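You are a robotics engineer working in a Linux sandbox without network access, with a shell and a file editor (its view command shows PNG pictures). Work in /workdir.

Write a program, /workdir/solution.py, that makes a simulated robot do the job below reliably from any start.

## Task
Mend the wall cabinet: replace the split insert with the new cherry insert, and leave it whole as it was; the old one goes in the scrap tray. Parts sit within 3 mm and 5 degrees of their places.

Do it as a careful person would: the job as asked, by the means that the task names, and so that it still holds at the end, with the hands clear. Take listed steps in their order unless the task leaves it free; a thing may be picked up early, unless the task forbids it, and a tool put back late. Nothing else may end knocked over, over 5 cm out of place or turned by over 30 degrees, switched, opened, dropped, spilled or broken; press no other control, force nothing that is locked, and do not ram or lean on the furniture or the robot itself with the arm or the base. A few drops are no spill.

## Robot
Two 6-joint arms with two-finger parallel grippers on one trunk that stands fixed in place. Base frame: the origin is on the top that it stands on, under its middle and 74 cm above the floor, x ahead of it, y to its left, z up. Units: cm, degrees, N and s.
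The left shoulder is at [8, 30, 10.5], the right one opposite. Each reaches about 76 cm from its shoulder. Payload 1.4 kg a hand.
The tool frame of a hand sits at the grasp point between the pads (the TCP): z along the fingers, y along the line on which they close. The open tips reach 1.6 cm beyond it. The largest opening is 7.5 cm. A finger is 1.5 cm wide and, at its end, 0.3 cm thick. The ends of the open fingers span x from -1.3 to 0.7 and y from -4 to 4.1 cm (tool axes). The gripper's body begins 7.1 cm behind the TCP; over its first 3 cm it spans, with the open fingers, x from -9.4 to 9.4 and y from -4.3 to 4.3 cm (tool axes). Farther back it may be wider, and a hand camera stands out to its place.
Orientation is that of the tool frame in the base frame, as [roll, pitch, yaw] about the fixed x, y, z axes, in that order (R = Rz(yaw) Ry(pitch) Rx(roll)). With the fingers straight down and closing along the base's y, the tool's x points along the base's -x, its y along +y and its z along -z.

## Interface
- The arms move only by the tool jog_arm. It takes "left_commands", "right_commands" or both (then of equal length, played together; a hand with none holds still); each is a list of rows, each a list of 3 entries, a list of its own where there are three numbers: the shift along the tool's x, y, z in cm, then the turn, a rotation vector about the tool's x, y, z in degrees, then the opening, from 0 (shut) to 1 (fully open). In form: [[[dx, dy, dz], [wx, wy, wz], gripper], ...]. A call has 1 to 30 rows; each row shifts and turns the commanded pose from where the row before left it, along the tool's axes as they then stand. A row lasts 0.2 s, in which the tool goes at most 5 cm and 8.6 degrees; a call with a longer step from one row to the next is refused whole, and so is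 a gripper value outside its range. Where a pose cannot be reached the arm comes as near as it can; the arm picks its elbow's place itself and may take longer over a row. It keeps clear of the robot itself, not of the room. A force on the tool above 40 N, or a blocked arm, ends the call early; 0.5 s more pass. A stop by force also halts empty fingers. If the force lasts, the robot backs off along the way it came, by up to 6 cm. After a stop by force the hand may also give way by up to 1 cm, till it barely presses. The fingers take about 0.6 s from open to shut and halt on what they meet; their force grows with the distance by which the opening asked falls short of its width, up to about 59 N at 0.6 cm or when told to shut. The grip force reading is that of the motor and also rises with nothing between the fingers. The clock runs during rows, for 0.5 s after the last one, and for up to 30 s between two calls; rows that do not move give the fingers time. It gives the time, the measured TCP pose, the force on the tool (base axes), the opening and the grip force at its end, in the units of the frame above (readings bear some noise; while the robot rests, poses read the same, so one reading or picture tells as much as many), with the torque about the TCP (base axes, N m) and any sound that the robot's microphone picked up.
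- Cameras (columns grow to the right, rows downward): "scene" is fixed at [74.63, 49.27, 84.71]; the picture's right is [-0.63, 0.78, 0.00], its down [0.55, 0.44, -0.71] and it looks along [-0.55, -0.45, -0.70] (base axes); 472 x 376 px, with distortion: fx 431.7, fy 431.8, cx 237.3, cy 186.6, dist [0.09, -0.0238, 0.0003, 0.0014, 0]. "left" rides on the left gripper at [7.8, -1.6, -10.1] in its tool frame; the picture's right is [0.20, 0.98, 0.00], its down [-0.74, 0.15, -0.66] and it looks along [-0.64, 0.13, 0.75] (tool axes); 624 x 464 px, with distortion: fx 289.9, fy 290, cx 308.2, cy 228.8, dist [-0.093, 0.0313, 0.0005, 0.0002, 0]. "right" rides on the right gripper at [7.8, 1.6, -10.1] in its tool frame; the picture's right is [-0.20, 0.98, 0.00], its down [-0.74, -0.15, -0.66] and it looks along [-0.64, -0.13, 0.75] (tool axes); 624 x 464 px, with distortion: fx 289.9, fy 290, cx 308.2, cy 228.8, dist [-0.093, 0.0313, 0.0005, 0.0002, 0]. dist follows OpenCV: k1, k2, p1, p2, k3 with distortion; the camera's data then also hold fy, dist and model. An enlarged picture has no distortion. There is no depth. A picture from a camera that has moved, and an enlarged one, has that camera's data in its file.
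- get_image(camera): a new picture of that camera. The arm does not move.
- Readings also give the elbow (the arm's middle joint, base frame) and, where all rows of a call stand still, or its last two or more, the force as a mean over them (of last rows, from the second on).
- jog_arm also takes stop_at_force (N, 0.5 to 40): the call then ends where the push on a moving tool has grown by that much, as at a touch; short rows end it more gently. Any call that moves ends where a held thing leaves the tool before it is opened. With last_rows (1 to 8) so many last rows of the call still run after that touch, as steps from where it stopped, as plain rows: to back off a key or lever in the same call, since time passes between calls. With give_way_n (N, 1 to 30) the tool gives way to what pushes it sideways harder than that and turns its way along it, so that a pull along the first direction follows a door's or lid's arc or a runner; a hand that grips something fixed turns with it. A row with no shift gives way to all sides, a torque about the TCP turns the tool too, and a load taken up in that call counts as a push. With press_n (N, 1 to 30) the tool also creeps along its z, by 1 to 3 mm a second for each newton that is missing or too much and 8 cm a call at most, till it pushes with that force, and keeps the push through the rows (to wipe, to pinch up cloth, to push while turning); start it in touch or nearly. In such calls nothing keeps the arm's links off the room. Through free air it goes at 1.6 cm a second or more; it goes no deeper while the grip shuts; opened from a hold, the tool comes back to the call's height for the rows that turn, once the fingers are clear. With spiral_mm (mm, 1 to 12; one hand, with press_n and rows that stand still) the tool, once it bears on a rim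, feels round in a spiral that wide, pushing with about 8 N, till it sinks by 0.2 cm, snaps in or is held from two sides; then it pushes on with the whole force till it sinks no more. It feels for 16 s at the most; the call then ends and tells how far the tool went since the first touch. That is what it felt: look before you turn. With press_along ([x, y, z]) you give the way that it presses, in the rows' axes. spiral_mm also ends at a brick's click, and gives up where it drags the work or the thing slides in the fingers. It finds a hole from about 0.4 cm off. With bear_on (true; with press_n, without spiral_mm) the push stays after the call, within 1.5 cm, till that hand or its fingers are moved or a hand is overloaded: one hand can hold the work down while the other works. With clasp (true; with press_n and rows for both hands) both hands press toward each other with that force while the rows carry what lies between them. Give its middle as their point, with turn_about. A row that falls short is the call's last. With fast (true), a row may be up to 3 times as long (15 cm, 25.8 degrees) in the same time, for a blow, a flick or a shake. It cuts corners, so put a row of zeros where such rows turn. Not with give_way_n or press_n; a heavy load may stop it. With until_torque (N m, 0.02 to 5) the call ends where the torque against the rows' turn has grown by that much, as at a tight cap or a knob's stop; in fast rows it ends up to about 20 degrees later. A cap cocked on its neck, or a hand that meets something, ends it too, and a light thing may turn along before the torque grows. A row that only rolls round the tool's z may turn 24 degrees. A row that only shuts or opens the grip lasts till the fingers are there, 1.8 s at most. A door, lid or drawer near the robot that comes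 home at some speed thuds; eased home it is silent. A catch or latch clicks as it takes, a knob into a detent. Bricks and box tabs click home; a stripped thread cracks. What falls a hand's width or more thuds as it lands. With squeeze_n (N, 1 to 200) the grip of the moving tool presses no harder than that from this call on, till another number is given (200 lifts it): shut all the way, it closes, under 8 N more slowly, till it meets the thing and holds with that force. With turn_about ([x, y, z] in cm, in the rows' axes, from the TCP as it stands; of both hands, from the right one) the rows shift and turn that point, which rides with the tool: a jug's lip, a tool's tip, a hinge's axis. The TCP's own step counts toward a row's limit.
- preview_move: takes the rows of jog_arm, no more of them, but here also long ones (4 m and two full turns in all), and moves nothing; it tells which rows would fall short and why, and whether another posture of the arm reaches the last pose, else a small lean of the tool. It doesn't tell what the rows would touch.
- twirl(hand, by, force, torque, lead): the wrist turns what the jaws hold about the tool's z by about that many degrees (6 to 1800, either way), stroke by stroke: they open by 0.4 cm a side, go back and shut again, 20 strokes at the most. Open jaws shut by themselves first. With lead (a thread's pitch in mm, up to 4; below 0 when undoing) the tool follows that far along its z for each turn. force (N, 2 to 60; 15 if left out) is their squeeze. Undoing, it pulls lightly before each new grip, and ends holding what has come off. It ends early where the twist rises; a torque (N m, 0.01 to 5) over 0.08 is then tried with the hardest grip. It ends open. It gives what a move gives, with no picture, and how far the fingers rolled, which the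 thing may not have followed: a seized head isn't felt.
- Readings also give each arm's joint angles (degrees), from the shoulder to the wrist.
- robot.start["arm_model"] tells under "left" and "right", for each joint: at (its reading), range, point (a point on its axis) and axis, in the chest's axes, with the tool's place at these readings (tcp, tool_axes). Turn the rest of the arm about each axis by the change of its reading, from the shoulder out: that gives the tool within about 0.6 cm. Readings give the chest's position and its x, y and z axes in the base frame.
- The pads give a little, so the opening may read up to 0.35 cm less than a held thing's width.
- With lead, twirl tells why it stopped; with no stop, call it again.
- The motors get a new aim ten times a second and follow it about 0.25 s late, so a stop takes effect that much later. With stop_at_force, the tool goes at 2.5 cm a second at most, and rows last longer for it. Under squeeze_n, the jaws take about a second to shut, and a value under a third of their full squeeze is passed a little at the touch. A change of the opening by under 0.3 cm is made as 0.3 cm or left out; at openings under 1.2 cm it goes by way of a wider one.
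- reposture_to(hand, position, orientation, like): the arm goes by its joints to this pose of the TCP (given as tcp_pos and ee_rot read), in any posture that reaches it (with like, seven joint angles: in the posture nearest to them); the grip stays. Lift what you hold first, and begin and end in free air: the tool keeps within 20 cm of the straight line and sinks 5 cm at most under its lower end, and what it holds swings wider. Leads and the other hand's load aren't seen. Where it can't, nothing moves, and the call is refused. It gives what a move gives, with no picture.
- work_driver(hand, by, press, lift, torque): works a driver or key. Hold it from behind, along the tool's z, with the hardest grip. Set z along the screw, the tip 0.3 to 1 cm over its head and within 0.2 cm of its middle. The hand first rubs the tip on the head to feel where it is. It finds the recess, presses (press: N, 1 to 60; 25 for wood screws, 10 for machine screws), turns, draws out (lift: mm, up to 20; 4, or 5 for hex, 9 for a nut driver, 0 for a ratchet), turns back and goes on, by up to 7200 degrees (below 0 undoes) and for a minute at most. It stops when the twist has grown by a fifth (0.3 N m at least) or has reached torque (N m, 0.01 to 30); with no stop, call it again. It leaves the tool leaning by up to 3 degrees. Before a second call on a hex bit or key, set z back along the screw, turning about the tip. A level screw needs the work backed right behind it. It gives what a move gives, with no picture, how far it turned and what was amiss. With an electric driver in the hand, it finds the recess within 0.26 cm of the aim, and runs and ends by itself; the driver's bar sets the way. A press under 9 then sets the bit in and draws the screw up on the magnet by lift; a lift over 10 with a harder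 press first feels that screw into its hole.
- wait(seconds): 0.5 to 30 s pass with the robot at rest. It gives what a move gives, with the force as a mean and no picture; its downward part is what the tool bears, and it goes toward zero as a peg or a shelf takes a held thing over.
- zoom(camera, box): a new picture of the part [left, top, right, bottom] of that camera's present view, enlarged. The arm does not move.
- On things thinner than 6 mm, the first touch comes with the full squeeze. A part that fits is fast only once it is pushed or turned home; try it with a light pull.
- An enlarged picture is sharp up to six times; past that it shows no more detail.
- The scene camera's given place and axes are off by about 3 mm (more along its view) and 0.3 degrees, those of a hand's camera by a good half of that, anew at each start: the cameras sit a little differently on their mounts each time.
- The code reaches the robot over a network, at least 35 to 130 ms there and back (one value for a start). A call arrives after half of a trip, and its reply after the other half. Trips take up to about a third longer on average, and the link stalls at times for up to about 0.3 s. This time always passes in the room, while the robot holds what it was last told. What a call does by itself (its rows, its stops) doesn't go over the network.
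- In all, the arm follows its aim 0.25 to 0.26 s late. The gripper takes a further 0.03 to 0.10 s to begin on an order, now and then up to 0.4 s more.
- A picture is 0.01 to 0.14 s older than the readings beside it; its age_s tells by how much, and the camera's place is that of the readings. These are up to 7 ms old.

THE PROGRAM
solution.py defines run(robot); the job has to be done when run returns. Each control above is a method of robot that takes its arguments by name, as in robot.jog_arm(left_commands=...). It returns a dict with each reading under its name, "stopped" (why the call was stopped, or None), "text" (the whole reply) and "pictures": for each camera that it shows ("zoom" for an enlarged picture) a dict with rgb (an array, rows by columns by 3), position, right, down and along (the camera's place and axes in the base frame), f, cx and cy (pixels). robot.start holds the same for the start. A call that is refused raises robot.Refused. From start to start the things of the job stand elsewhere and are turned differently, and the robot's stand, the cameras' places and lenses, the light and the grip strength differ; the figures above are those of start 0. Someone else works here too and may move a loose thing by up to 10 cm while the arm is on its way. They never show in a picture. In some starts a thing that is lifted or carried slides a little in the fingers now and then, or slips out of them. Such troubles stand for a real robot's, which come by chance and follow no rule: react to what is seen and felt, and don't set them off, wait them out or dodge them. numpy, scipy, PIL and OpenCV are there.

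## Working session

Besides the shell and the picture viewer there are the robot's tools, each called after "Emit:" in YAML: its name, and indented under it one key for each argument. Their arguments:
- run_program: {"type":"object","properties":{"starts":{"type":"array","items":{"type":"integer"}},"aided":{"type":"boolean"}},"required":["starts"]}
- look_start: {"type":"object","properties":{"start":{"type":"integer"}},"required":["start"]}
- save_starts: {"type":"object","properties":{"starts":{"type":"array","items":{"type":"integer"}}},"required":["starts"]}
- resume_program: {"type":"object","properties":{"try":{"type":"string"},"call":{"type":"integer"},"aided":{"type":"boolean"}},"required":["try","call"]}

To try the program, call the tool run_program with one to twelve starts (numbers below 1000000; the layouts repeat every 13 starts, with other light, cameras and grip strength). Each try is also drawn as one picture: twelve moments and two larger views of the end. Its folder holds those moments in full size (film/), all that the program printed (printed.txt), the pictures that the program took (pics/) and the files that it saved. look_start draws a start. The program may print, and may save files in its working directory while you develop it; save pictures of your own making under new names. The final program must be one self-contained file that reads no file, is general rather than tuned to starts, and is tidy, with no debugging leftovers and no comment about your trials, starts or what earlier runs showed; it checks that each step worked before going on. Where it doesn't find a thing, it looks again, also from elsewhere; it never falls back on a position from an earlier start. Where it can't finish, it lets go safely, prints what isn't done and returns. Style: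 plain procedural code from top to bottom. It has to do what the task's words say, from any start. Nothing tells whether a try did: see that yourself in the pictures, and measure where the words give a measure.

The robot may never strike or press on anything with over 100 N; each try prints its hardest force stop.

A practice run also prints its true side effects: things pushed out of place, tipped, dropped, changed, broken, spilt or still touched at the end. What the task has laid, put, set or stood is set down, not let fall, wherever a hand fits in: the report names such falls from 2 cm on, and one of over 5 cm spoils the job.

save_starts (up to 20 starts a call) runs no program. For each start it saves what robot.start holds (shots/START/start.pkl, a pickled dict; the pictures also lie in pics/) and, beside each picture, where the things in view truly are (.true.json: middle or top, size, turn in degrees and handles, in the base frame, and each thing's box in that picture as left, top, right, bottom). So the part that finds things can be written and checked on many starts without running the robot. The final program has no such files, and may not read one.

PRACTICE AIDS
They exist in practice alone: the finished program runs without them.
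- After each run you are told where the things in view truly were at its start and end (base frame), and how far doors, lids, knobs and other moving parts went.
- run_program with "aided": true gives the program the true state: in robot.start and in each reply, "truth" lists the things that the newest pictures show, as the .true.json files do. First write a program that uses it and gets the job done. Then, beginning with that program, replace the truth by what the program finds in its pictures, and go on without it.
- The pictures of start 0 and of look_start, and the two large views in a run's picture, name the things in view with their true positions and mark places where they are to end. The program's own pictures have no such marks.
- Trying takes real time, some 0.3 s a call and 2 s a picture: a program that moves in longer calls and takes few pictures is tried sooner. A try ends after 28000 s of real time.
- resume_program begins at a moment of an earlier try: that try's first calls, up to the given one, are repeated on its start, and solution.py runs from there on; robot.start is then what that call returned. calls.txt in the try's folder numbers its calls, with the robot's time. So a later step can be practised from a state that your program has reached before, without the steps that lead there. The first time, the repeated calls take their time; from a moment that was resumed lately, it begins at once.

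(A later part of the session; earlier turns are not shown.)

```bash
cd /workdir && cat src/c_vision.py src/d_world.py
```

```text
# ---------------------------------------------------------------- seeing

def box(x0, x1, y0, y1, z0, z1):
    return np.array([[min(x0, x1), min(y0, y1), z0], [max(x0, x1), max(y0, y1), z1]], float)


def corners(b):
    return np.array([(x, y, z) for x in b[:, 0] for y in b[:, 1] for z in b[:, 2]])


def inside(P, boxes):
    return ((P[:, None] > boxes[:, 0]) & (P[:, None] < boxes[:, 1])).all(2).any(1)


def shape(boxes, spacing=0.45):
    """Boxes joined to one body, with points and directions along the creases of its surface."""
    boxes, axes = np.array(boxes), np.eye(3)
    rows = []
    for b in boxes:
        for a, i, j in ((0, 1, 2), (1, 0, 2), (2, 0, 1)):
            length = b[1, a] - b[0, a]
            along = np.arange(np.ceil(b[0, a] / spacing + 0.3), b[1, a] / spacing - 0.3) * spacing
            along = along if length > 2 * spacing else [b[0, a] + length / 2]
            for u in b[:, i]:
                for v in b[:, j]:
                    P = np.outer(along, axes[a]) + u * axes[i] + v * axes[j]
                    quarters = np.array([s * axes[i] + t * axes[j] for s in (-1, 1) for t in (-1, 1)])
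                    solid = np.array([inside(P + 0.02 * c, boxes) for c in quarters]).T
                    crease = solid.sum(1) % 2 == 1
                    out = -(solid @ quarters)
                    rows.append(np.c_[P, np.tile(axes[a], (len(P), 1)), out, solid.sum(1) == 1][crease])
    rows = np.unique(np.vstack(rows).round(3), axis=0)
    bounds = np.array([boxes.min((0, 1)), boxes.max((0, 1))])
    hull = np.stack(np.meshgrid(*[np.linspace(a, b, int((b - a) / 5) + 2) for a, b in bounds.T]), -1).reshape(-1, 3)
    return {"boxes": boxes, "bounds": bounds, "hull": hull, "points": rows[:, :3], "along": rows[:, 3:6], "out": rows[:, 6:9], "convex": rows[:, 9] > 0}


def prepare(picture, mount=None, opening=0.0):
    """A picture freed of distortion, with a mask of what the hand's own fingers leave free."""
    rgb, f, c = picture["rgb"], picture["f"], np.array([picture["cx"], picture["cy"]])
    free = np.ones(rgb.shape[:2], np.uint8)
    if np.any(picture.get("dist", 0)):
        pad = 30 if picture["dist"][0] < 0 else 0
        K = np.array([[f, 0, c[0]], [0, picture.get("fy", f), c[1]], [0, 0, 1]])
        c = c + pad
        maps = cv2.initUndistortRectifyMap(K, np.array(picture["dist"], float), None,
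                                           np.array([[f, 0, c[0]], [0, f, c[1]], [0, 0, 1]]),
                                           (rgb.shape[1] + 2 * pad, rgb.shape[0] + 2 * pad), cv2.CV_32FC1)
        rgb = cv2.remap(rgb, *maps, cv2.INTER_CUBIC, borderMode=cv2.BORDER_REPLICATE)
        free = cv2.remap(free, *maps, cv2.INTER_NEAREST)
    view = {"rgb": rgb, "f": f, "c": c}
    if mount is not None:
        for part in hand_hulls(opening):
            outline = cv2.convexHull(project(view, apply(inv(mount), part)).astype(np.int32))
            cv2.fillConvexPoly(free, outline, 0)
    view["free"] = cv2.erode(free, np.ones((7, 7), np.uint8), borderValue=0) > 0
    view["tone"] = cv2.GaussianBlur(np.log(rgb.astype(np.float32) + 25), (0, 0), 0.7)
    return view


def hand_hulls(opening):
    """Corners of the two fingers and of the gripper's body, in the tool's frame."""
    g = opening / 2
    finger = np.array([(0.3, 0, 1.7), (-1.3, 0, 1.7), (0.3, 0.35, 1.7), (-1.3, 0.35, 1.7), (0.7, 0, -5.0),
                       (0.7, 2.3, -4.6), (0.7, 2.3, -6.8), (0.7, 0, -6.8), (-9.4, 0, -6.8), (-9.4, 0, -5.2)])
    body = np.array([(x, y, z) for x in (0.7, -9) for y in (-4.8, 4.8) for z in (-6.0, -9.5)])
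    return [(finger + (0, g, 0)) * (1, s, 1) for s in (-1, 1)] + [body]


def project(view, P):
    return view["c"] + view["f"] * P[..., :2] / np.maximum(P[..., 2:], 0.3)


def hidden(P, lens, solids, balls):
    """Which points are cut off from the lens by the placed boxes or by the balls."""
    cut = np.zeros(len(P), bool)
    for T, boxes in solids:
        A = apply(inv(T), P)
        D = apply(inv(T), lens) - A
        D = np.where(np.abs(D) < 1e-9, 1e-9, D)[:, None]
        t0, t1 = (boxes[:, 0] - A[:, None]) / D, (boxes[:, 1] - A[:, None]) / D
        cut |= (np.maximum(np.minimum(t0, t1).max(2), 0) < np.minimum(np.maximum(t0, t1).min(2), 1)).any(1)
    if balls is not None:
        D = lens - P
        V = balls[0] - P[:, None]
        t = np.clip(np.einsum("nkj,nj->nk", V, D) / (D * D).sum(1)[:, None], 0, 1)
        cut |= (norm(V - t[..., None] * D[:, None], axis=2) < balls[1]).any(1)
    return cut


def in_view(view, uv):
    col, row = np.round(uv[..., 0]).astype(int), np.round(uv[..., 1]).astype(int)
    rows, cols = view["free"].shape
    return (col >= 0) & (col < cols) & (row >= 0) & (row < rows) & view["free"][row.clip(0, rows - 1), col.clip(0, cols - 1)]


def visible(view, camera, T, body, solids):
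    """Indices of the body's crease points that the view shows."""
    P = apply(inv(camera) @ T, body["points"])
    k = np.flatnonzero((P[:, 2] > 2) & in_view(view, project(view, P)))
    lifted = apply(T, body["points"][k] + 0.02 * body["out"][k])
    return k[~hidden(lifted, camera[:3, 3], solids, view.get("balls"))]


def outline(view, M, points, along):
    """Points in the camera's frame and in the picture, their edges' normals there, and the edges' foreshortening."""
    P = apply(M, points)
    uv = project(view, P)
    d = project(view, P + 0.01 * along @ M[:3, :3].T) - uv
    length = norm(d, axis=1) + 1e-9
    return P, uv, np.c_[-d[:, 1], d[:, 0]] / length[:, None], 100 * length


def edge_offsets(view, uv, normal, reach):
    """How far along its normal the likeliest edge of the picture lies from each point, and its strength."""
    s = np.arange(-np.ceil(reach) - 1.5, np.ceil(reach) + 1.6, 0.5)
    tangent = np.c_[normal[:, 1], -normal[:, 0]]
    profile = 0
    for t in (-2, -1, 0, 1, 2):
        grid = ((uv + t * tangent)[:, None] + s[None, :, None] * normal[:, None]).astype(np.float32)
        profile = profile + cv2.remap(view["tone"], grid[..., 0], grid[..., 1], cv2.INTER_CUBIC,
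                                      borderMode=cv2.BORDER_REPLICATE) / 5
    g = norm(profile[:, 2:] - profile[:, :-2], axis=2)
    s = s[2:-2]
    peak = (g[:, 1:-1] >= g[:, :-2]) & (g[:, 1:-1] > g[:, 2:])
    merit = peak * g[:, 1:-1] / (g[:, 1:-1] + 0.12) * np.exp(-0.5 * (s / (0.6 * reach)) ** 2)
    k, n = merit.argmax(1), np.arange(len(uv))
    a, b, c = g[n, k], g[n, k + 1], g[n, k + 2]
    return s[k] + 0.25 * np.clip((a - c) / (a - 2 * b + c - 1e-9), -1, 1), b * peak[n, k]


def edge_maps(view, blur):
    """Edge strength of the picture for twelve directions, softened by blur pixels."""
    if ("maps", blur) not in view:
        gx, gy = (cv2.Sobel(view["tone"], cv2.CV_32F, 1 - k, k) / 8 for k in (0, 1))
        maps = []
        for a in np.radians(np.arange(12) * 15):
            across = norm(gx * np.cos(a) + gy * np.sin(a), axis=2)
            lengthwise = norm(gy * np.cos(a) - gx * np.sin(a), axis=2)
            g = np.maximum(across - 2 * lengthwise - 0.01, 0).astype(np.float32)
            g = g / (g + 0.06)
            size = int(blur) * 2 + 1
            g = cv2.dilate(cv2.GaussianBlur(g, (0, 0), 0.8), cv2.getStructuringElement(cv2.MORPH_ELLIPSE, (size, size)))
            maps.append(cv2.GaussianBlur(g, (0, 0), 0.5 + blur / 2))
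        view["maps", blur] = np.array(maps)
    return view["maps", blur]


def match(view, M, points, along, blur):
    """For each of many poses in the camera's frame: the mean edge strength under the points."""
    maps, scores = edge_maps(view, blur), []
    both = np.r_[points, points + 0.05 * along].T.astype(np.float32)
    for k in range(0, len(M), 2000):
        part = M[k:k + 2000].astype(np.float32)
        uv = project(view, (part[:, :3, :3] @ both + part[:, :3, 3:]).transpose(0, 2, 1))
        uv, d = uv[:, :len(points)], uv[:, len(points):] - uv[:, :len(points)]
        turn = np.round(np.arctan2(d[..., 0], -d[..., 1]) * (12 / np.pi)).astype(int) % 12
        col = np.round(uv[..., 0]).astype(int).clip(0, maps.shape[2] - 1)
        row = np.round(uv[..., 1]).astype(int).clip(0, maps.shape[1] - 1)
        scores.append(np.where(in_view(view, uv), maps[turn, row, col], 0.1).mean(1))
    return np.concatenate(scores)


def adjust(poses, views, bodies, links, reaches=(6, 4, 3, 2, 2, 1.5)):
    """Fits the poses of cameras and bodies to the edges in the views.

    A link (a, b, Z, spread) says that b lies at Z in a's frame, or in the base frame where a is None.
    Gives the poses, their covariances and, for each view and body, the points seen and the share that fit.
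    """
    poses = dict(poses)
    at = {name: slice(6 * k, 6 * k + 6) for k, name in enumerate(poses)}
    size = 6 * len(poses)
    for reach in reaches:
        solids = [(poses[name], body["boxes"]) for name, body in bodies.items()]
        found, support = [], {}
        for number, view in enumerate(views):
            camera = poses[view["camera"]]
            for name, body in bodies.items():
                k = visible(view, camera, poses[name], body, solids)
                support[number, name] = (0, 0.0)
                if len(k) > 3:
                    P, uv, normal, scale = outline(view, inv(camera) @ poses[name], body["points"][k], body["along"][k])
                    offset, strength = edge_offsets(view, uv, normal, reach * view.get("wide", 1.0))
                    worth = np.minimum(0.45 * scale / 4, 1.5) * np.where(body["convex"][k], 1.0, 0.4)
                    weight = worth * strength ** 2 / (strength ** 2 + 0.06 ** 2)
                    found.append((view, name, body["points"][k], uv + offset[:, None] * normal, normal, weight))
                    near = np.abs(offset) < 1.0 * view.get("wide", 1.0)
                    support[number, name] = (worth.sum(), (weight * near).sum() / worth.sum())
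        for _ in range(3):
            H, g = np.zeros((size, size)), np.zeros(size)
            for view, name, points, target, normal, weight in found:
                M = inv(poses[view["camera"]]) @ poses[name]
                P = apply(M, points)
                r = ((project(view, P) - target) * normal).sum(1)
                G = np.c_[normal, -(normal * P[:, :2]).sum(1) / P[:, 2]] * (view["f"] / P[:, 2:])
                J = np.zeros((len(P), size))
                J[:, at[view["camera"]]] = -np.c_[G, np.radians(np.cross(P, G))]
                J[:, at[name]] = np.c_[G @ M[:3, :3], np.radians(np.cross(points, G @ M[:3, :3]))]
                wide = view.get("wide", 1.0)
                W = weight / (1 + (r / (0.3 * reach * wide)) ** 2) ** 2 / (1.2 * wide) ** 2
                H += J.T @ (J * W[:, None])
                g += J.T @ (W * r)
            for a, b, Z, spread in links:
                root = np.diag(1 / np.array(spread, float)) if np.ndim(spread) == 1 else inv(np.linalg.cholesky(spread))
                M = poses[b] if a is None else inv(poses[a]) @ poses[b]
                J = np.zeros((6, size))
                J[:, at[b]] = root
                if a is not None:
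                    J[:, at[a]] = -root @ carry(M)
                H += J.T @ J
                g += J.T @ root @ untwist(inv(Z) @ M)
            d = -np.linalg.solve(H, g)
            poses = {name: T @ twist(d[at[name]]) for name, T in poses.items()}
    C = inv(H)
    return poses, {(a, b): C[at[a], at[b]] for a in poses for b in poses}, support


def carry(M):
    """Turns a small twist of a frame into the twist of a frame that rides at M in it."""
    R = M[:3, :3].T
    A = np.zeros((6, 6))
    A[:3, :3] = A[3:, 3:] = R
    A[:3, 3:] = np.radians(R @ np.cross(np.eye(3), M[:3, 3]).T)
    return A


def draw(rng, spread, count):
    """Random twists with that spread (sizes or a covariance), the null twist first."""
    root = np.diag(spread) if np.ndim(spread) == 1 else np.linalg.cholesky(spread)
    V = rng.normal(size=(count, 6)) @ root.T
    V[0] = 0
    return V


def search(score, spread, blurs=(8, 4, 2, 1), count=4000, keep=3):
    """The few distinct twists within about that spread that score best, refined from coarse to fine."""
    rng = np.random.default_rng(2)
    V, scale = draw(rng, spread, count), 0.3
    for blur in blurs:
        V = V[np.argsort(-score(V, blur))]
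        heads = V[:60] if blur != blurs[-1] else V[:1]
        if blur != blurs[-1]:
            V = np.r_[heads, np.repeat(heads, 30, 0) + scale * draw(rng, spread, 30 * len(heads))]
            scale *= 0.55
    root = np.diag(spread) if np.ndim(spread) == 1 else np.linalg.cholesky(spread)
    best = []
    for v in V[:300]:
        if len(best) < keep and all(norm(np.linalg.solve(root, v - u)) > 0.5 for u in best):
            best.append(v)
    return best


def thin(k, most=220):
    return k[np.random.default_rng(3).permutation(len(k))[:most]]


# ---------------------------------------------------------------- the things and where they are

def mirrored(*boxes):
    return [box(*b[:, 0], *(s * b[:, 1]), *b[:, 2]) for b in boxes for s in (-1, 1)]


# The carcass's frame lies on the table under its middle: x toward the panelled side, y along it, z up.
SHAPES = {
    "carcass": shape([
        box(-6, 6, -16, 16, 0, 1.35), box(-4.6, 3.4, -0.5, 0.5, 1.35, 10.6), box(-4.6, 3.4, 0.5, 13.8, 7, 7.95),
        *mirrored(box(-5.4, 3.95, 14.1, 15.4, 1.35, 20.48), box(3.95, 5.6, 14.75, 15.4, 1.35, 20.48),
                  box(1.65, 2.15, 14.55, 15.05, 20.48, 21.25), box(-3.55, -3.05, 14.55, 15.05, 20.48, 21.25)),
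        box(4, 5.2, -14.6, 14.6, 1.35, 3.7), box(4, 5.2, -1.3, 1.3, 3.7, 9.45), box(4.4, 4.8, -12.3, 12.3, 3.7, 9.45),
        box(4, 4.35, -11.8, 11.8, 9.45, 12.3), box(4.85, 5.2, -11.8, 11.8, 9.45, 12.3),
        box(4.35, 4.85, -11.8, 11.8, 9.45, 11.7)]),
    "stile": shape([box(-0.6, -0.25, -1.4, 1.4, 0, 14.4), box(0.25, 0.6, -1.4, 1.4, 0, 14.4),
                    box(-0.25, 0.25, -0.8, 1.4, 0, 14.4), box(-0.2, 0.2, -0.66, 0.74, 14.4, 15.5)]),
    "muntin": shape([box(-0.6, -0.25, -1.3, 1.3, 0, 5.8), box(0.25, 0.6, -1.3, 1.3, 0, 5.8),
                     box(-0.25, 0.25, -0.7, 0.7, 0, 5.8), box(-0.2, 0.2, -0.7, 0.7, 5.8, 6.9)], 0.3),
    "board": shape([box(-6, 6, -16, 16, 0, 1.2), box(4, 5.2, -11, 11, 1.2, 3.8)]),
    "rail": shape([box(-0.6, 0.6, -14.6, 14.6, 0, 3)]),
    "insert": shape([box(-0.2, 0.2, -5.75, 5.75, 0, 6.9)]),
    "rack": shape([box(-8.5, 8.5, -6.5, 6.5, 0, 0.3), *mirrored(box(-8.5, 8.5, 5.85, 6.5, 0.3, 1.5)),
                   *[box(a, b, -5.85, 5.85, 0.3, 1.5)
                     for a, b in ((-8.5, -7.78), (-7.22, -2.78), (-2.22, 2.22), (2.78, 7.22), (7.78, 8.5))]]),
    "tray": shape([box(-4.5, 4.5, -7.25, 7.25, 0, 0.4), *mirrored(box(-4.75, 4.75, 7.2, 7.5, 0.4, 2.2)),
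                   box(-4.75, -4.45, -7.2, 7.2, 0.4, 2.2), box(4.45, 4.75, -7.2, 7.2, 0.4, 2.2)]),
}
SEATS = {"board": pose((0, 0, 20.5)), "rail": pose((4.6, 0, 18.1)), "muntin": pose((4.6, 0, 12.3)),
         "left stile": flat(4.6, 13.2, 0, 3.7), "right stile": flat(4.6, -13.2, 180, 3.7),
         "left insert": pose((4.6, 6.55, 11.7)), "right insert": pose((4.6, -6.55, 11.7))}
PLAY = {"stile": (0.03, 0.03, 0.005, 0.2, 0.3, 1.5), "muntin": (0.03, 0.03, 0.005, 0.5, 0.5, 1.5)}
SEATED = np.array([0.03, 0.03, 0.02, 0.1, 0.1, 0.1])
STILL = np.array([0.03, 0.03, 0.005, 0.01, 0.01, 0.1])
RESTING = np.array([0.1, 0.1, 0.05, 0.1, 0.1, 0.4])
NUDGED = np.array([0.3, 0.3, 0.005, 0.01, 0.01, 1.0])
SLID = np.array([0.15, 0.6, 0.7, 4.0, 0.8, 0.8])
LEANING = np.array([0.08, 0.1, 0.02, 0.2, 5.0, 0.7])
GRIPPED = np.array([0.1, 0.1, 0.1, 0.4, 0.4, 0.4])
HAND_PLAY = np.array([0.08, 0.08, 0.08, 0.2, 0.2, 0.2])


def note(w, name, on, T, spread):
    """Keeps in mind that a thing lies at T on another, in a hand, or on the bench (None), within that spread."""
    w["things"][name] = {"on": on, "at": T, "spread": np.array(spread, float), "kind": name.split()[-1]}


def doubt(w, name, spread):
    w["things"][name]["spread"] = np.array(spread, float)


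def body_of(w, name):
    return SHAPES[w["things"][name]["kind"]]


def place_of(w, name):
    if name in HANDS:
        return tool(w, name)
    thing = w["things"][name]
    return thing["at"] if thing["on"] is None else place_of(w, thing["on"]) @ thing["at"]


def riders(w, name):
    """This thing or hand, and all that it carries."""
    return [name] + [n for child, thing in w["things"].items() if thing["on"] == name for n in riders(w, child)]


def eye(w, camera):
    return w["scene"][0] if camera == "scene" else tool(w, camera) @ w["mount"][camera]


def take(w, camera, around=None):
    """A view of this camera; an enlarged one if points are given that it should hold."""
    mount = w["mount"].get(camera)
    if around is None:
        picture = call(w, "get_image", camera=camera)["pictures"][camera]
    else:
        lens = w["lens"][camera]
        K = np.array([[lens["f"], 0, lens["cx"]], [0, lens["fy"], lens["cy"]], [0, 0, 1]])
        P = apply(inv(eye(w, camera)), around)
        uv = cv2.projectPoints(P, np.zeros(3), np.zeros(3), K, np.array(lens["dist"], float))[0][:, 0]
        size = np.array(lens["rgb"].shape[1::-1])
        low, high = (uv.min(0) - 4).clip(0, size - 40), (uv.max(0) + 4).clip(40, size)
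        picture = call(w, "zoom", camera=camera, box=[int(v) for v in (*low, *high)])["pictures"]["zoom"]
    view = prepare(picture, mount, gap(w, camera) if camera in HANDS else 0)
    balls = [arm_balls(w["arm"][hand], angles(w, hand), gap(w, hand)) for hand in HANDS if hand != camera]
    view["balls"] = (np.vstack([b[0][0] for b in balls]), np.concatenate([b[1] for b in balls]))
    view["camera"] = camera
    if around is not None:
        view["wide"] = max(1.0, view["f"] / P[:, 2].mean() / 20)
    return view


def sure(thing):
    return thing["spread"][:3].max() < 0.11


def interpret(w, views):
    """Fits all cameras and things to the views: the doubtful ones are sought first."""
    things = w["things"]
    bodies = {name: SHAPES[thing["kind"]] for name, thing in things.items()}
    links, spreads = [], {}
    poses = {name: place_of(w, name) for name in things}
    for hand in HANDS:
        poses[hand] = tool(w, hand) @ w["mount"][hand]
        J = sensitivity(w["ideal"][hand], w["errors"][hand][0], angles(w, hand), w["mount"][hand])[1][0]
        spreads[hand] = J @ w["errors"][hand][1] @ J.T + np.diag(HAND_PLAY ** 2)
    poses["scene"], spreads["scene"] = w["scene"]
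    links += [(None, camera, poses[camera], spread) for camera, spread in spreads.items()]
    for name, thing in things.items():
        seen_from = inv(w["mount"][thing["on"]]) if thing["on"] in HANDS else np.eye(4)
        links.append((thing["on"], name, seen_from @ thing["at"], thing["spread"]))

    def moved(poses, name, v):
        D = poses[name] @ twist(v) @ inv(poses[name])
        return {n: D @ T if n in riders(w, name) else T for n, T in poses.items()}

    def options(poses, name, spread, unknown):
        """The likeliest twists of one camera or thing, with what rides on it, against all that is known."""
        solids = [(poses[n], body["boxes"]) for n, body in bodies.items()]
        group, jobs = riders(w, name), []
        for view in views:
            carried = view["camera"] in group
            names = [n for n in bodies if (n in group) != carried and (n in group or n not in unknown)]
            if names and view["camera"] not in unknown and view.get("wide", 1) < 1.3:
                shown = [(inv(poses[name]) @ poses[n], bodies[n], visible(view, poses[view["camera"]], poses[n], bodies[n], solids))
                         for n in names]
                P = np.vstack([apply(T, body["points"][k]) for T, body, k in shown])
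                D = np.vstack([body["along"][k] @ T[:3, :3].T for T, body, k in shown])
                k = thin(np.arange(len(P)))
                if len(k) > 8:
                    jobs.append((view, inv(poses[view["camera"]]) @ poses[name], P[k], D[k], carried))
        if not jobs:
            return [np.zeros(6)]

        def score(V, blur):
            return sum(len(P) * match(view, M @ (inv(twists(V)) if carried else twists(V)), P, D, blur)
                       for view, M, P, D, carried in jobs) / sum(len(job[2]) for job in jobs)

        sizes = spread if np.ndim(spread) == 1 else np.sqrt(np.diag(spread))
        pixels = 12 * sizes[:3].max() + 4 * sizes[3:].max()
        blurs = [b for b in (8, 4, 2, 1) if b < max(pixels / 2, 3)]
        return search(score, 1.3 * spread if np.ndim(spread) == 1 else 1.7 * spread, blurs, int(np.clip(12 * pixels ** 2, 500, 12000)))

    cameras = [view["camera"] for view in views]
    doubtful = [(name, things[name]["spread"]) for name in things if not sure(things[name]) and name == "carcass"]
    doubtful += [(c, spreads[c]) for c in spreads if c in cameras and (c in HANDS or spreads[c][0, 0] > 0.01)]
    doubtful += [(name, things[name]["spread"]) for name in things if not sure(things[name]) and name != "carcass"]
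    guesses, unknown = [poses], {name for name, _ in doubtful}
    for name, spread in doubtful:
        unknown.discard(name)
        first, *others = options(guesses[0], name, spread, unknown)
        guesses = [moved(g, name, first) for g in guesses] + [moved(guesses[0], name, v) for v in others[:1]]
    fits = [adjust(guess, views, bodies, links, (4, 3, 2)) for guess in guesses]
    best = max(fits, key=lambda fit: sum(count * share for count, share in fit[2].values()) / (1e-9 + sum(count for count, _ in fit[2].values())))
    return (*adjust(best[0], views, bodies, links, (2, 1.5, 1.5)), spreads)


def tally(support, views, names, camera=None):
    """How many points of these things were in view, and the share of them that fit."""
    rows = [v for (number, name), v in support.items() if name in names and camera in (None, views[number]["camera"])]
    count = sum(n for n, _ in rows)
    return count, sum(n * share for n, share in rows) / max(count, 1e-9)


def learn(w, views):
    """Takes from the views where the things are and how the arms are bent."""
    poses, C, support, spreads = interpret(w, views)
    things = w["things"]
    fixed = [name for name, thing in things.items() if thing["on"] not in HANDS]
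    for hand in HANDS:
        count, share = tally(support, views, fixed, hand)
        if count > 40 and share > 0.42:
            gain, axes = np.linalg.eigh(inv(C[hand, hand]) - inv(spreads[hand]))
            q = angles(w, hand)
            rides = inv(chain(w["ideal"][hand], q)[0][0]) @ reading(w, hand) @ w["mount"][hand]
            w["sightings"][hand].append((q, rides, poses[hand], axes / gain.clip(0.01) @ axes.T))
            w["errors"][hand] = calibrate(w["ideal"][hand], w["errors"][hand][0], w["sightings"][hand][-40:])
            w["arm"][hand] = bent(w["ideal"][hand], w["errors"][hand][0])
    if tally(support, views, fixed, "scene")[1] > 0.42:
        w["scene"] = (poses["scene"], C["scene", "scene"] + np.diag([0.005] * 6) ** 2)
    for name, thing in things.items():
        count, share = tally(support, views, [name])
        if count > 15 and share > 0.3:
            on = thing["on"]
            base = np.eye(4) if on is None else tool(w, on) if on in HANDS else poses[on]
            thing["at"] = inv(base) @ poses[name]
    w["views"], w["last"] = views, poses
    w["fit"] = {name: tally(support, views, [name]) for name in things}


def seen(w, *names):
    """How many points of these things the last look showed, and the share of them that fit."""
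    count = sum(w["fit"][name][0] for name in names)
    return count, sum(np.prod(w["fit"][name]) for name in names) / max(count, 1e-9)


def edge_score(w, name, T):
    """The mean edge strength, in the last look, along a thing that is supposed to lie at T."""
    body = body_of(w, name)
    solids = [(T if n == name else w["last"][n], body_of(w, n)["boxes"]) for n in w["things"]]
    total, count = 2.0, 10
    for view in w["views"]:
        camera = w["last"][view["camera"]]
        k = visible(view, camera, T, body, solids)
        if len(k):
            total += len(k) * match(view, (inv(camera) @ T)[None], body["points"][k], body["along"][k], 1)[0]
            count += len(k)
    return total / count


def span(w, name, margin=0.0):
    """The corners of a box round a thing."""
    return apply(place_of(w, name), corners(body_of(w, name)["bounds"] + [[-margin], [margin]]))


def solids_of(w, *but):
    return [(place_of(w, name), body_of(w, name)["boxes"]) for name in w["things"] if name not in but]


def obstacles(w):
    """What stands on the bench, the trunk, and the parts of the room that the cameras have not made out."""
    carried = riders(w, "left") + riders(w, "right")
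    found = [(place_of(w, name), body_of(w, name)["bounds"]) for name in w["things"] if name not in carried]
    room = [box(-8, 2, -4, 4, 0, 80), box(-60, -6, -90, 90, 0, 32), box(12, 36, -90, 90, 0, 1.5)]
    return found + [(pose(), b) for b in room + mirrored(box(38, 100, 42, 120, 0, 17)) + w["unseen"]]
```

```bash
cd /workdir && cat src/e_find.py src/g_job.py src/z_dev.py
```

```text
# ---------------------------------------------------------------- finding

def bare(w, view, names):
    """The view without what the arms and these things cover."""
    free, back = view["free"].astype(np.uint8), inv(eye(w, view["camera"]))
    for name in names:
        uv = project(view, apply(back @ place_of(w, name), body_of(w, name)["hull"]))
        cv2.fillConvexPoly(free, cv2.convexHull(uv.clip(-9000, 9000).astype(np.int32)), 0)
    P = apply(back, view["balls"][0])
    for uv, depth, r in zip(project(view, P), P[:, 2], view["balls"][1]):
        if depth > r:
            cv2.circle(free, tuple(int(v) for v in uv), int(0.85 * view["f"] * r / depth), 0, -1)
    return {"camera": view["camera"], "f": view["f"], "c": view["c"], "tone": view["tone"], "free": free > 0}


def sweep(w, views, name, low, high, turns, rest=np.eye(4), keep=3):
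    """The likeliest places of a thing, with what rides on it, in that part of the bench and at those turns."""
    group = riders(w, name)
    parts = [(inv(place_of(w, name)) @ place_of(w, n), body_of(w, n)) for n in group]
    P, D, out = (np.vstack([(body[key] @ T[:3, :3].T + (key == "points") * T[:3, 3])[body["convex"]] for T, body in parts])
                 for key in ("points", "along", "out"))
    k = thin(np.arange(len(P)), 700)
    P, D, out = P[k], D[k], out[k]
    views = [(bare(w, view, [n for n in w["things"] if n not in group]), eye(w, view["camera"])) for view in views]
    solids, shown = [(T, body["boxes"]) for T, body in parts], {}

    def score(T, V, reach, most):
        total = np.zeros(len(V))
        for view, camera in views:
            lens = apply(inv(T), camera[:3, 3])
            key = tuple(np.round(3 * unit(lens)))
            if key not in shown:
                shown[key] = np.flatnonzero(~hidden(P + 0.02 * out, lens, solids, None))
            blur = min((1, 2, 4, 8), key=lambda b: abs(np.log(b * norm(lens) / (reach * view["f"]))))
            k = shown[key][:most]
            total += match(view, inv(camera) @ shifted(pose(), T[:3, 3] * (1, 1, 0)) @ twists(V) @ shifted(T, -T[:3, 3] * (1, 1, 0)), P[k], D[k], blur)
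        return total

    def steps(shift, turn):
        return np.array([(x, y, 0, 0, 0, a) for x in shift for y in shift for a in turn])

    found, V = [], steps(np.linspace(-6.75, 6.75, 10), [0])
    for x, y in np.mgrid[low[0] + 7:high[0] + 7:15, low[1] + 7:high[1] + 7:15].reshape(2, -1).T:
        for turn in turns:
            scores = score(flat(x, y, turn) @ rest, V, 1.0, 90)
            found += [(scores[k], x + V[k, 0], y + V[k, 1], turn) for k in np.argsort(-scores)[:3]]
    for reach, count, most in ((0.5, 80, 150), (0.25, 15, 400), (0.12, 6, 400)):
        V, finer = steps(reach * np.arange(-2, 3), 3 * reach * np.arange(-2, 3)), []
        for _, x, y, turn in sorted(found, reverse=True)[:count]:
            scores = score(flat(x, y, turn) @ rest, V, reach, most)
            finer.append((scores.max(), *((x, y, turn) + V[scores.argmax(), [0, 1, 5]])))
        found = []
        for row in sorted(finer, reverse=True):
            if all(norm(np.subtract(row, better)[1:] / (1, 1, 4)) > 1.2 for better in found):
                found.append(row)
    return [(s, flat(x, y, turn) @ rest) for s, x, y, turn in found[:keep]]


def seek(w, views, name, low, high, turns, rests=(np.eye(4),)):
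    """Looks for a thing in that part of the bench, notes its place, and tells whether it was found."""
    before, trials = w["things"][name], []
    guesses = sorted((guess for rest in rests for guess in sweep(w, views, name, low, high, turns, rest)), key=lambda g: -g[0])
    for score, T in guesses[:3]:
        if not trials or score > guesses[0][0] - 0.06:
            note(w, name, None, T, NUDGED)
            poses, _, support, _ = interpret(w, views)
            count, share = tally(support, views, riders(w, name))
            trials.append((share * min(count / 40, 1), poses[name]))
    share, T = max(trials, key=lambda trial: trial[0])
    w["things"][name] = before
    if share > 0.48:
        note(w, name, None, T, NUDGED)
        learn(w, views)
        doubt(w, name, STILL if name == "carcass" else RESTING)
    return share > 0.48


def colours(w, view, P, *but):
    """The view's tones at these points, and which of them nothing known hides."""
    camera = w["last"][view["camera"]]
    local = apply(inv(camera), P)
    uv = project(view, local)
    shown = (local[:, 2] > 2) & in_view(view, uv)
    shown[shown] = ~hidden(P[shown], camera[:3, 3], solids_of(w, *but), view["balls"])
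    col, row = uv.round().clip(0, np.array(view["free"].shape[::-1]) - 1).astype(int).T
    return view["tone"][row, col], shown


def crack_depth(w, views, name):
    """How much darker than the rest the darkest streak on an insert's face is."""
    P = apply(place_of(w, name), np.mgrid[0.25:1, -4.2:4.2:0.1, 1.3:5.2:0.1].reshape(3, -1).T)
    depths = [0.0]
    for view in views:
        tones, shown = colours(w, view, P)
        if shown.mean() > 0.7:
            depths.append(np.diff(np.percentile(tones[shown, 0], (2, 50)))[0])
    return max(depths)


BENCH = np.mgrid[-10:60, -80:81, 0:1].transpose(1, 2, 3, 0)[:, :, 0].astype(float)


def map_bench(w, views):
    """Adds to the map of bare bench, which has a cell for each square centimetre."""
    for view in views:
        tones, shown = colours(w, view, BENCH.reshape(-1, 3))
        tones, shown = tones.reshape(BENCH.shape), shown.reshape(BENCH.shape[:2])
        near = shown & (BENCH[..., 0] < 30) & (BENCH[..., 0] > 0) & (np.abs(BENCH[..., 1]) < 50)
        if near.sum() > 300:
            d = tones - np.median(tones[near], axis=0)
            plain = shown & (norm(d - d.mean(2, keepdims=True), axis=2) < 0.16) & (np.abs(d.mean(2)) < 0.6)
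            labels = cv2.connectedComponents(plain.astype(np.uint8), connectivity=4)[1]
            joined = np.bincount(labels[near & plain], minlength=labels.max() + 1) > 30
            w["bare"] = w.get("bare", False) | (joined[labels] & plain)


def find_cabinet(w):
    note(w, "carcass", None, flat(20, 0, 0), NUDGED)
    for name, T in SEATS.items():
        note(w, name, "carcass", T, PLAY.get(name.split()[-1], SEATED))
    middle = corners(box(10, 30, -18, 18, 0, 24))
    for rise in (None, 55, 35):
        for hand in HANDS if rise else ():
            face(w, hand, pose(), middle, 75, rise, 48)
        views = [take(w, "scene"), take(w, "scene", corners(box(8, 32, -25, 25, 0, 25)))]
        if seek(w, views, "carcass", (4, -30), (32, 30), np.arange(-60, 61, 5)):
            return
    raise Trouble("the cabinet was not found")


def study_cabinet(w):
    """Looks at the cabinet with both hands, which shows how the arms are bent; gives the split insert's name."""
    front, depths = corners(box(-6, 6, -16, 16, 8, 22)), {"left insert": 0, "right insert": 0}
    for round_, station in enumerate([(30, 25, 36), (80, 40, 35), (20, 10, 28), (55, 30, 32), (10, 20, 30)]):
        for hand in HANDS:
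            face(w, hand, place_of(w, "carcass"), front, *station)
        views = [take(w, "left"), take(w, "right"), take(w, "scene", span(w, "carcass", 3))]
        observe(w, "carcass", views)
        w["unseen"] = w["unseen"][-1:]
        depths = {name: max(depth, crack_depth(w, views, name)) for name, depth in depths.items()}
        sound, split = sorted(depths, key=depths.get)
        if min(len(w["sightings"][hand]) for hand in HANDS) >= 2 and depths[split] > 0.12 + 1.5 * depths[sound]:
            return split
    raise Trouble("the split insert was not made out")


def find_supplies(w):
    """Finds the rack with the new insert and the scrap tray, and maps the bare bench."""
    missing = ["rack", "tray", "new insert"]
    for side, rise, middle in ((30, 65, 38), (60, 45, 30), (0, 50, 45), (0, 70, 20)):
        for hand in HANDS:
            y = middle * w["arm"][hand]["side"]
            face(w, hand, flat(22, y, 0), corners(box(-14, 14, -20, 20, 0, 0)), side, rise, 42)
        views = [take(w, camera) for camera in ("left", "right", "scene")]
        observe(w, "carcass", views)
        for name in [name for name in missing if name != "new insert"]:
            note(w, name, None, pose(), NUDGED)
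            if seek(w, views, name, (2, -60), (45, 60), np.arange(-90, 90, 6)):
                missing.remove(name)
            else:
                del w["things"][name]
        if "rack" not in missing and "new insert" in missing and find_new_insert(w, views):
            missing.remove("new insert")
        map_bench(w, views)
        if not missing:
            w["unseen"] = []
            return
    raise Trouble("the %s was not found" % missing[0])


def find_new_insert(w, views):
    """Tries each slot of the rack; the insert may lean in it."""
    trials = []
    for x in (-7.5, -2.5, 2.5, 7.5):
        note(w, "new insert", "rack", pose((x, 0, 0.3)), LEANING)
        poses, _, support, _ = interpret(w, views)
        count, share = tally(support, views, ["new insert"])
        trials.append((share * min(count / 25, 1), inv(poses["rack"]) @ poses["new insert"]))
    share, T = max(trials, key=lambda trial: trial[0])
    note(w, "new insert", "rack", T, GRIPPED)
    if share < 0.45:
        del w["things"]["new insert"]
    return share >= 0.45


def base_of(w, name):
    """The thing that carries this one and itself stands on the bench or is held."""
    on = w["things"][name]["on"]
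    return name if on is None or on in HANDS else base_of(w, on)


def observe(w, name, views):
    """Learns from the views; where this thing is not as expected in them, it is sought anew."""
    learn(w, views)
    base = base_of(w, name)
    count, share = seen(w, *riders(w, base))
    if count < 20 or share > 0.4:
        return
    T = place_of(w, base)
    if w["things"][base]["on"] in HANDS:
        doubt(w, base, 1.5 * SLID)
        learn(w, views)
        doubt(w, base, GRIPPED)
    elif not seek(w, [take(w, camera) for camera in ("scene", *HANDS)], base, T[:2, 3] - 15, T[:2, 3] + 15,
                  heading(T) + np.arange(-45, 46, 5), [inv(flat(*T[:2, 3], heading(T))) @ T]):
        raise Setback("the %s is not where it was" % base)


# ---------------------------------------------------------------- the job

def find_all(w):
    find_cabinet(w)
    w["split"] = study_cabinet(w)
    find_supplies(w)
    w["fitter"] = "left" if place_of(w, "rack")[1, 3] > 0 else "right"
    w["porter"] = other(w["fitter"])


def take_off_board(w):
    hand = w["porter"]
    spot = bare_place(w, hand, "board", plan_grip(w, hand, "board", [place_of(w, "board")])[0])
    watch_seat(w, hand, "board", "board", [place_of(w, "board")])
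    move_part(w, hand, "board", lambda: [spot], lambda: park(w, hand, "board", None, spot))


def take_off_rail(w):
    hand, spot = w["porter"], pose((-1.5, 0, 1.2))
    move_part(w, hand, "rail", lambda: [place_of(w, "board") @ spot], lambda: park(w, hand, "rail", "board", spot))


def scrap_split_insert(w):
    hand, name = w["fitter"], w["split"]
    watch_seat(w, hand, name, name, [place_of(w, name)])
    move_part(w, hand, name, lambda: [], lambda: lay_in_tray(w, hand, name))


def put_in(w, hand, name, seat):
    move_part(w, hand, name, lambda: [seat_of(w, seat)], lambda: fit(w, hand, name, seat))


def fit_new_insert(w):
    put_in(w, w["fitter"], "new insert", w["split"])


def put_back_rail(w):
    watch_seat(w, w["porter"], "rail", "rail", [seat_of(w, "rail")])
    put_in(w, w["porter"], "rail", "rail")


def put_back_board(w):
    put_in(w, w["porter"], "board", "board")


def stand_back(w):
    for hand in HANDS:
        face(w, hand, place_of(w, "carcass"), corners(box(-6, 6, -16, 16, 8, 22)), 60, 30, 40)


STEPS = [("find the cabinet, the new insert and the tray", find_all), ("take off the top board", take_off_board),
         ("take off the top rail", take_off_rail), ("lay the split insert in the tray", scrap_split_insert),
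         ("fit the new insert", fit_new_insert), ("put back the top rail", put_back_rail),
         ("put back the top board", put_back_board), ("stand back", stand_back)]


def run(robot):
    w = begin(robot)
    for number, (_, step) in enumerate(STEPS):
        try:
            step(w)
        except Trouble as trouble:
            print("Stopped: %s. Not done: %s." % (trouble, "; ".join(title for title, _ in STEPS[number:])))
            return
    print("The cabinet is mended.")


# ---- dev hooks
import pickle, time, traceback
np.set_printoptions(precision=2, suppress=True, linewidth=200)
import builtins
def log(*a):
    with open("log.txt", "a") as f: builtins.print(*a, file=f)
def print(*a):
    builtins.print(*a); log(*a)
_N, _C, _S = [0], [0], [None]
def _short(n): return n[:3] if " " not in n else n[0] + n.split()[1][:2]
def _keep(w):
    keep = {k: v for k, v in w.items() if k not in ("robot", "lens", "views")}
    keep["now"] = {k: v for k, v in w["now"].items() if k != "pictures"}
    return keep
_interpret = interpret
def interpret(w, views):
    out = _interpret(w, views); _S[0] = out[2]; return out
_learn = learn
def learn(w, views):
    _N[0] += 1
    slim = [{k: v for k, v in view.items() if type(k) is str and k != "tone"} for view in views]
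    for v in slim: v["rgb"] = cv2.imencode(".jpg", v["rgb"], [1, 97])[1]; v["free"] = cv2.imencode(".png", v["free"].astype(np.uint8))[1]
    blob = pickle.dumps((_keep(w), slim))
    before = {h: tool(w, h) for h in HANDS}
    t0 = time.process_time()
    _learn(w, views)
    pickle.dump((blob, w["last"]), open("look%03d.pkl" % _N[0], "wb"))
    txt = " L%03d t%.0f c%d %.1fs" % (_N[0], w["now"]["t"], _C[0], time.process_time() - t0)
    for c in sorted({v["camera"] for v in views}):
        txt += " %s%d/%.2f" % (c[0].upper(), *tally(_S[0], views, list(w["things"]), c))
        if c in HANDS:
            d = untwist(inv(before[c]) @ w["last"][c] @ inv(w["mount"][c])); txt += "(%.1f,%.1f)" % (norm(d[:3]), norm(d[3:]))
    log(txt, "|", " ".join("%s%d/%.2f" % (_short(n), c, s) for n, (c, s) in w["fit"].items() if c > 12 and ("stile" not in n and n != "muntin")))
_call = call
def call(w, name, **args):
    _C[0] += 1
    r = _call(w, name, **args)
    if r.get("stopped"): print("   STOP c%d" % _C[0], r["stopped"][:110])
    for k in r:
        if "sound" in k or "heard" in k: print("   SOUND c%d" % _C[0], k, r[k])
    return r
def _loud(name, show):
    f = globals()[name]
    def g(*a, **k):
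        r = f(*a, **k); log("   " + name, show(r, *a)); return r
    globals()[name] = g
def _p(T): return untwist(T).round(2)
_loud("peer", lambda r, *a: r)
_loud("seek", lambda r, w, v, name, *a: (name, r, _p(place_of(w, name))))
_loud("sweep", lambda r, *a: [(round(float(s), 2), *np.r_[T[:2, 3], heading(T)].round(1).tolist()) for s, T in r])
_loud("crack_depth", lambda r, w, v, n: (n, round(float(r), 2)))
_loud("bare_place", lambda r, *a: _p(r))
_loud("plan_grip", lambda r, w, h, n, p: (n, r[0][:3, 3], round(float(np.degrees(np.arccos(-r[0][2, 2])))), leeway(w["arm"][h], r[1]).round()))
_loud("find_new_insert", lambda r, w, v: (r, r and _p(w["things"]["new insert"]["at"])))
_loud("release", lambda r, w, h, n, *a: (n, "c%d" % _C[0]))
_measure = measure_hold
def measure_hold(w, hand, name, *a):
    A = w["things"][name]["at"]; _measure(w, hand, name, *a); log("   hold", name, _p(inv(A) @ w["things"][name]["at"]), "gap", gap(w, hand))
def checkpoint(w, tag):
    pickle.dump((dict(_keep(w), lens=w["lens"]), _C[0], _N[0]), open("cp_%s.pkl" % tag, "wb")); log("== step", tag, "call", _C[0], "t", w["now"]["t"])
def restore(robot, path):
    w, _C[0], _N[0] = pickle.load(open("/workdir/runs/" + path, "rb")); w["robot"] = robot
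    print("resumed off by", [_p(inv(reading(w, h)) @ reading({"now": robot.start}, h)) for h in HANDS]); w["now"] = robot.start
    return w
RESUME, LAST = None, 99
def run(robot):
    w = restore(robot, "%s/cp_%d.pkl" % RESUME) if RESUME else begin(robot)
    for number, (title, step) in enumerate(STEPS):
        if number < (RESUME[1] if RESUME else 0) or number > LAST: continue
        checkpoint(w, number)
        try: step(w)
        except Exception:
            print("FAILED", title, traceback.format_exc()[-300:]); checkpoint(w, "end"); return
    checkpoint(w, "end")
    print("DONE"); log({n: np.r_[place_of(w, n)[:3, 3], heading(place_of(w, n))].round(1).tolist() for n in ("carcass", "tray", "rack")})
```

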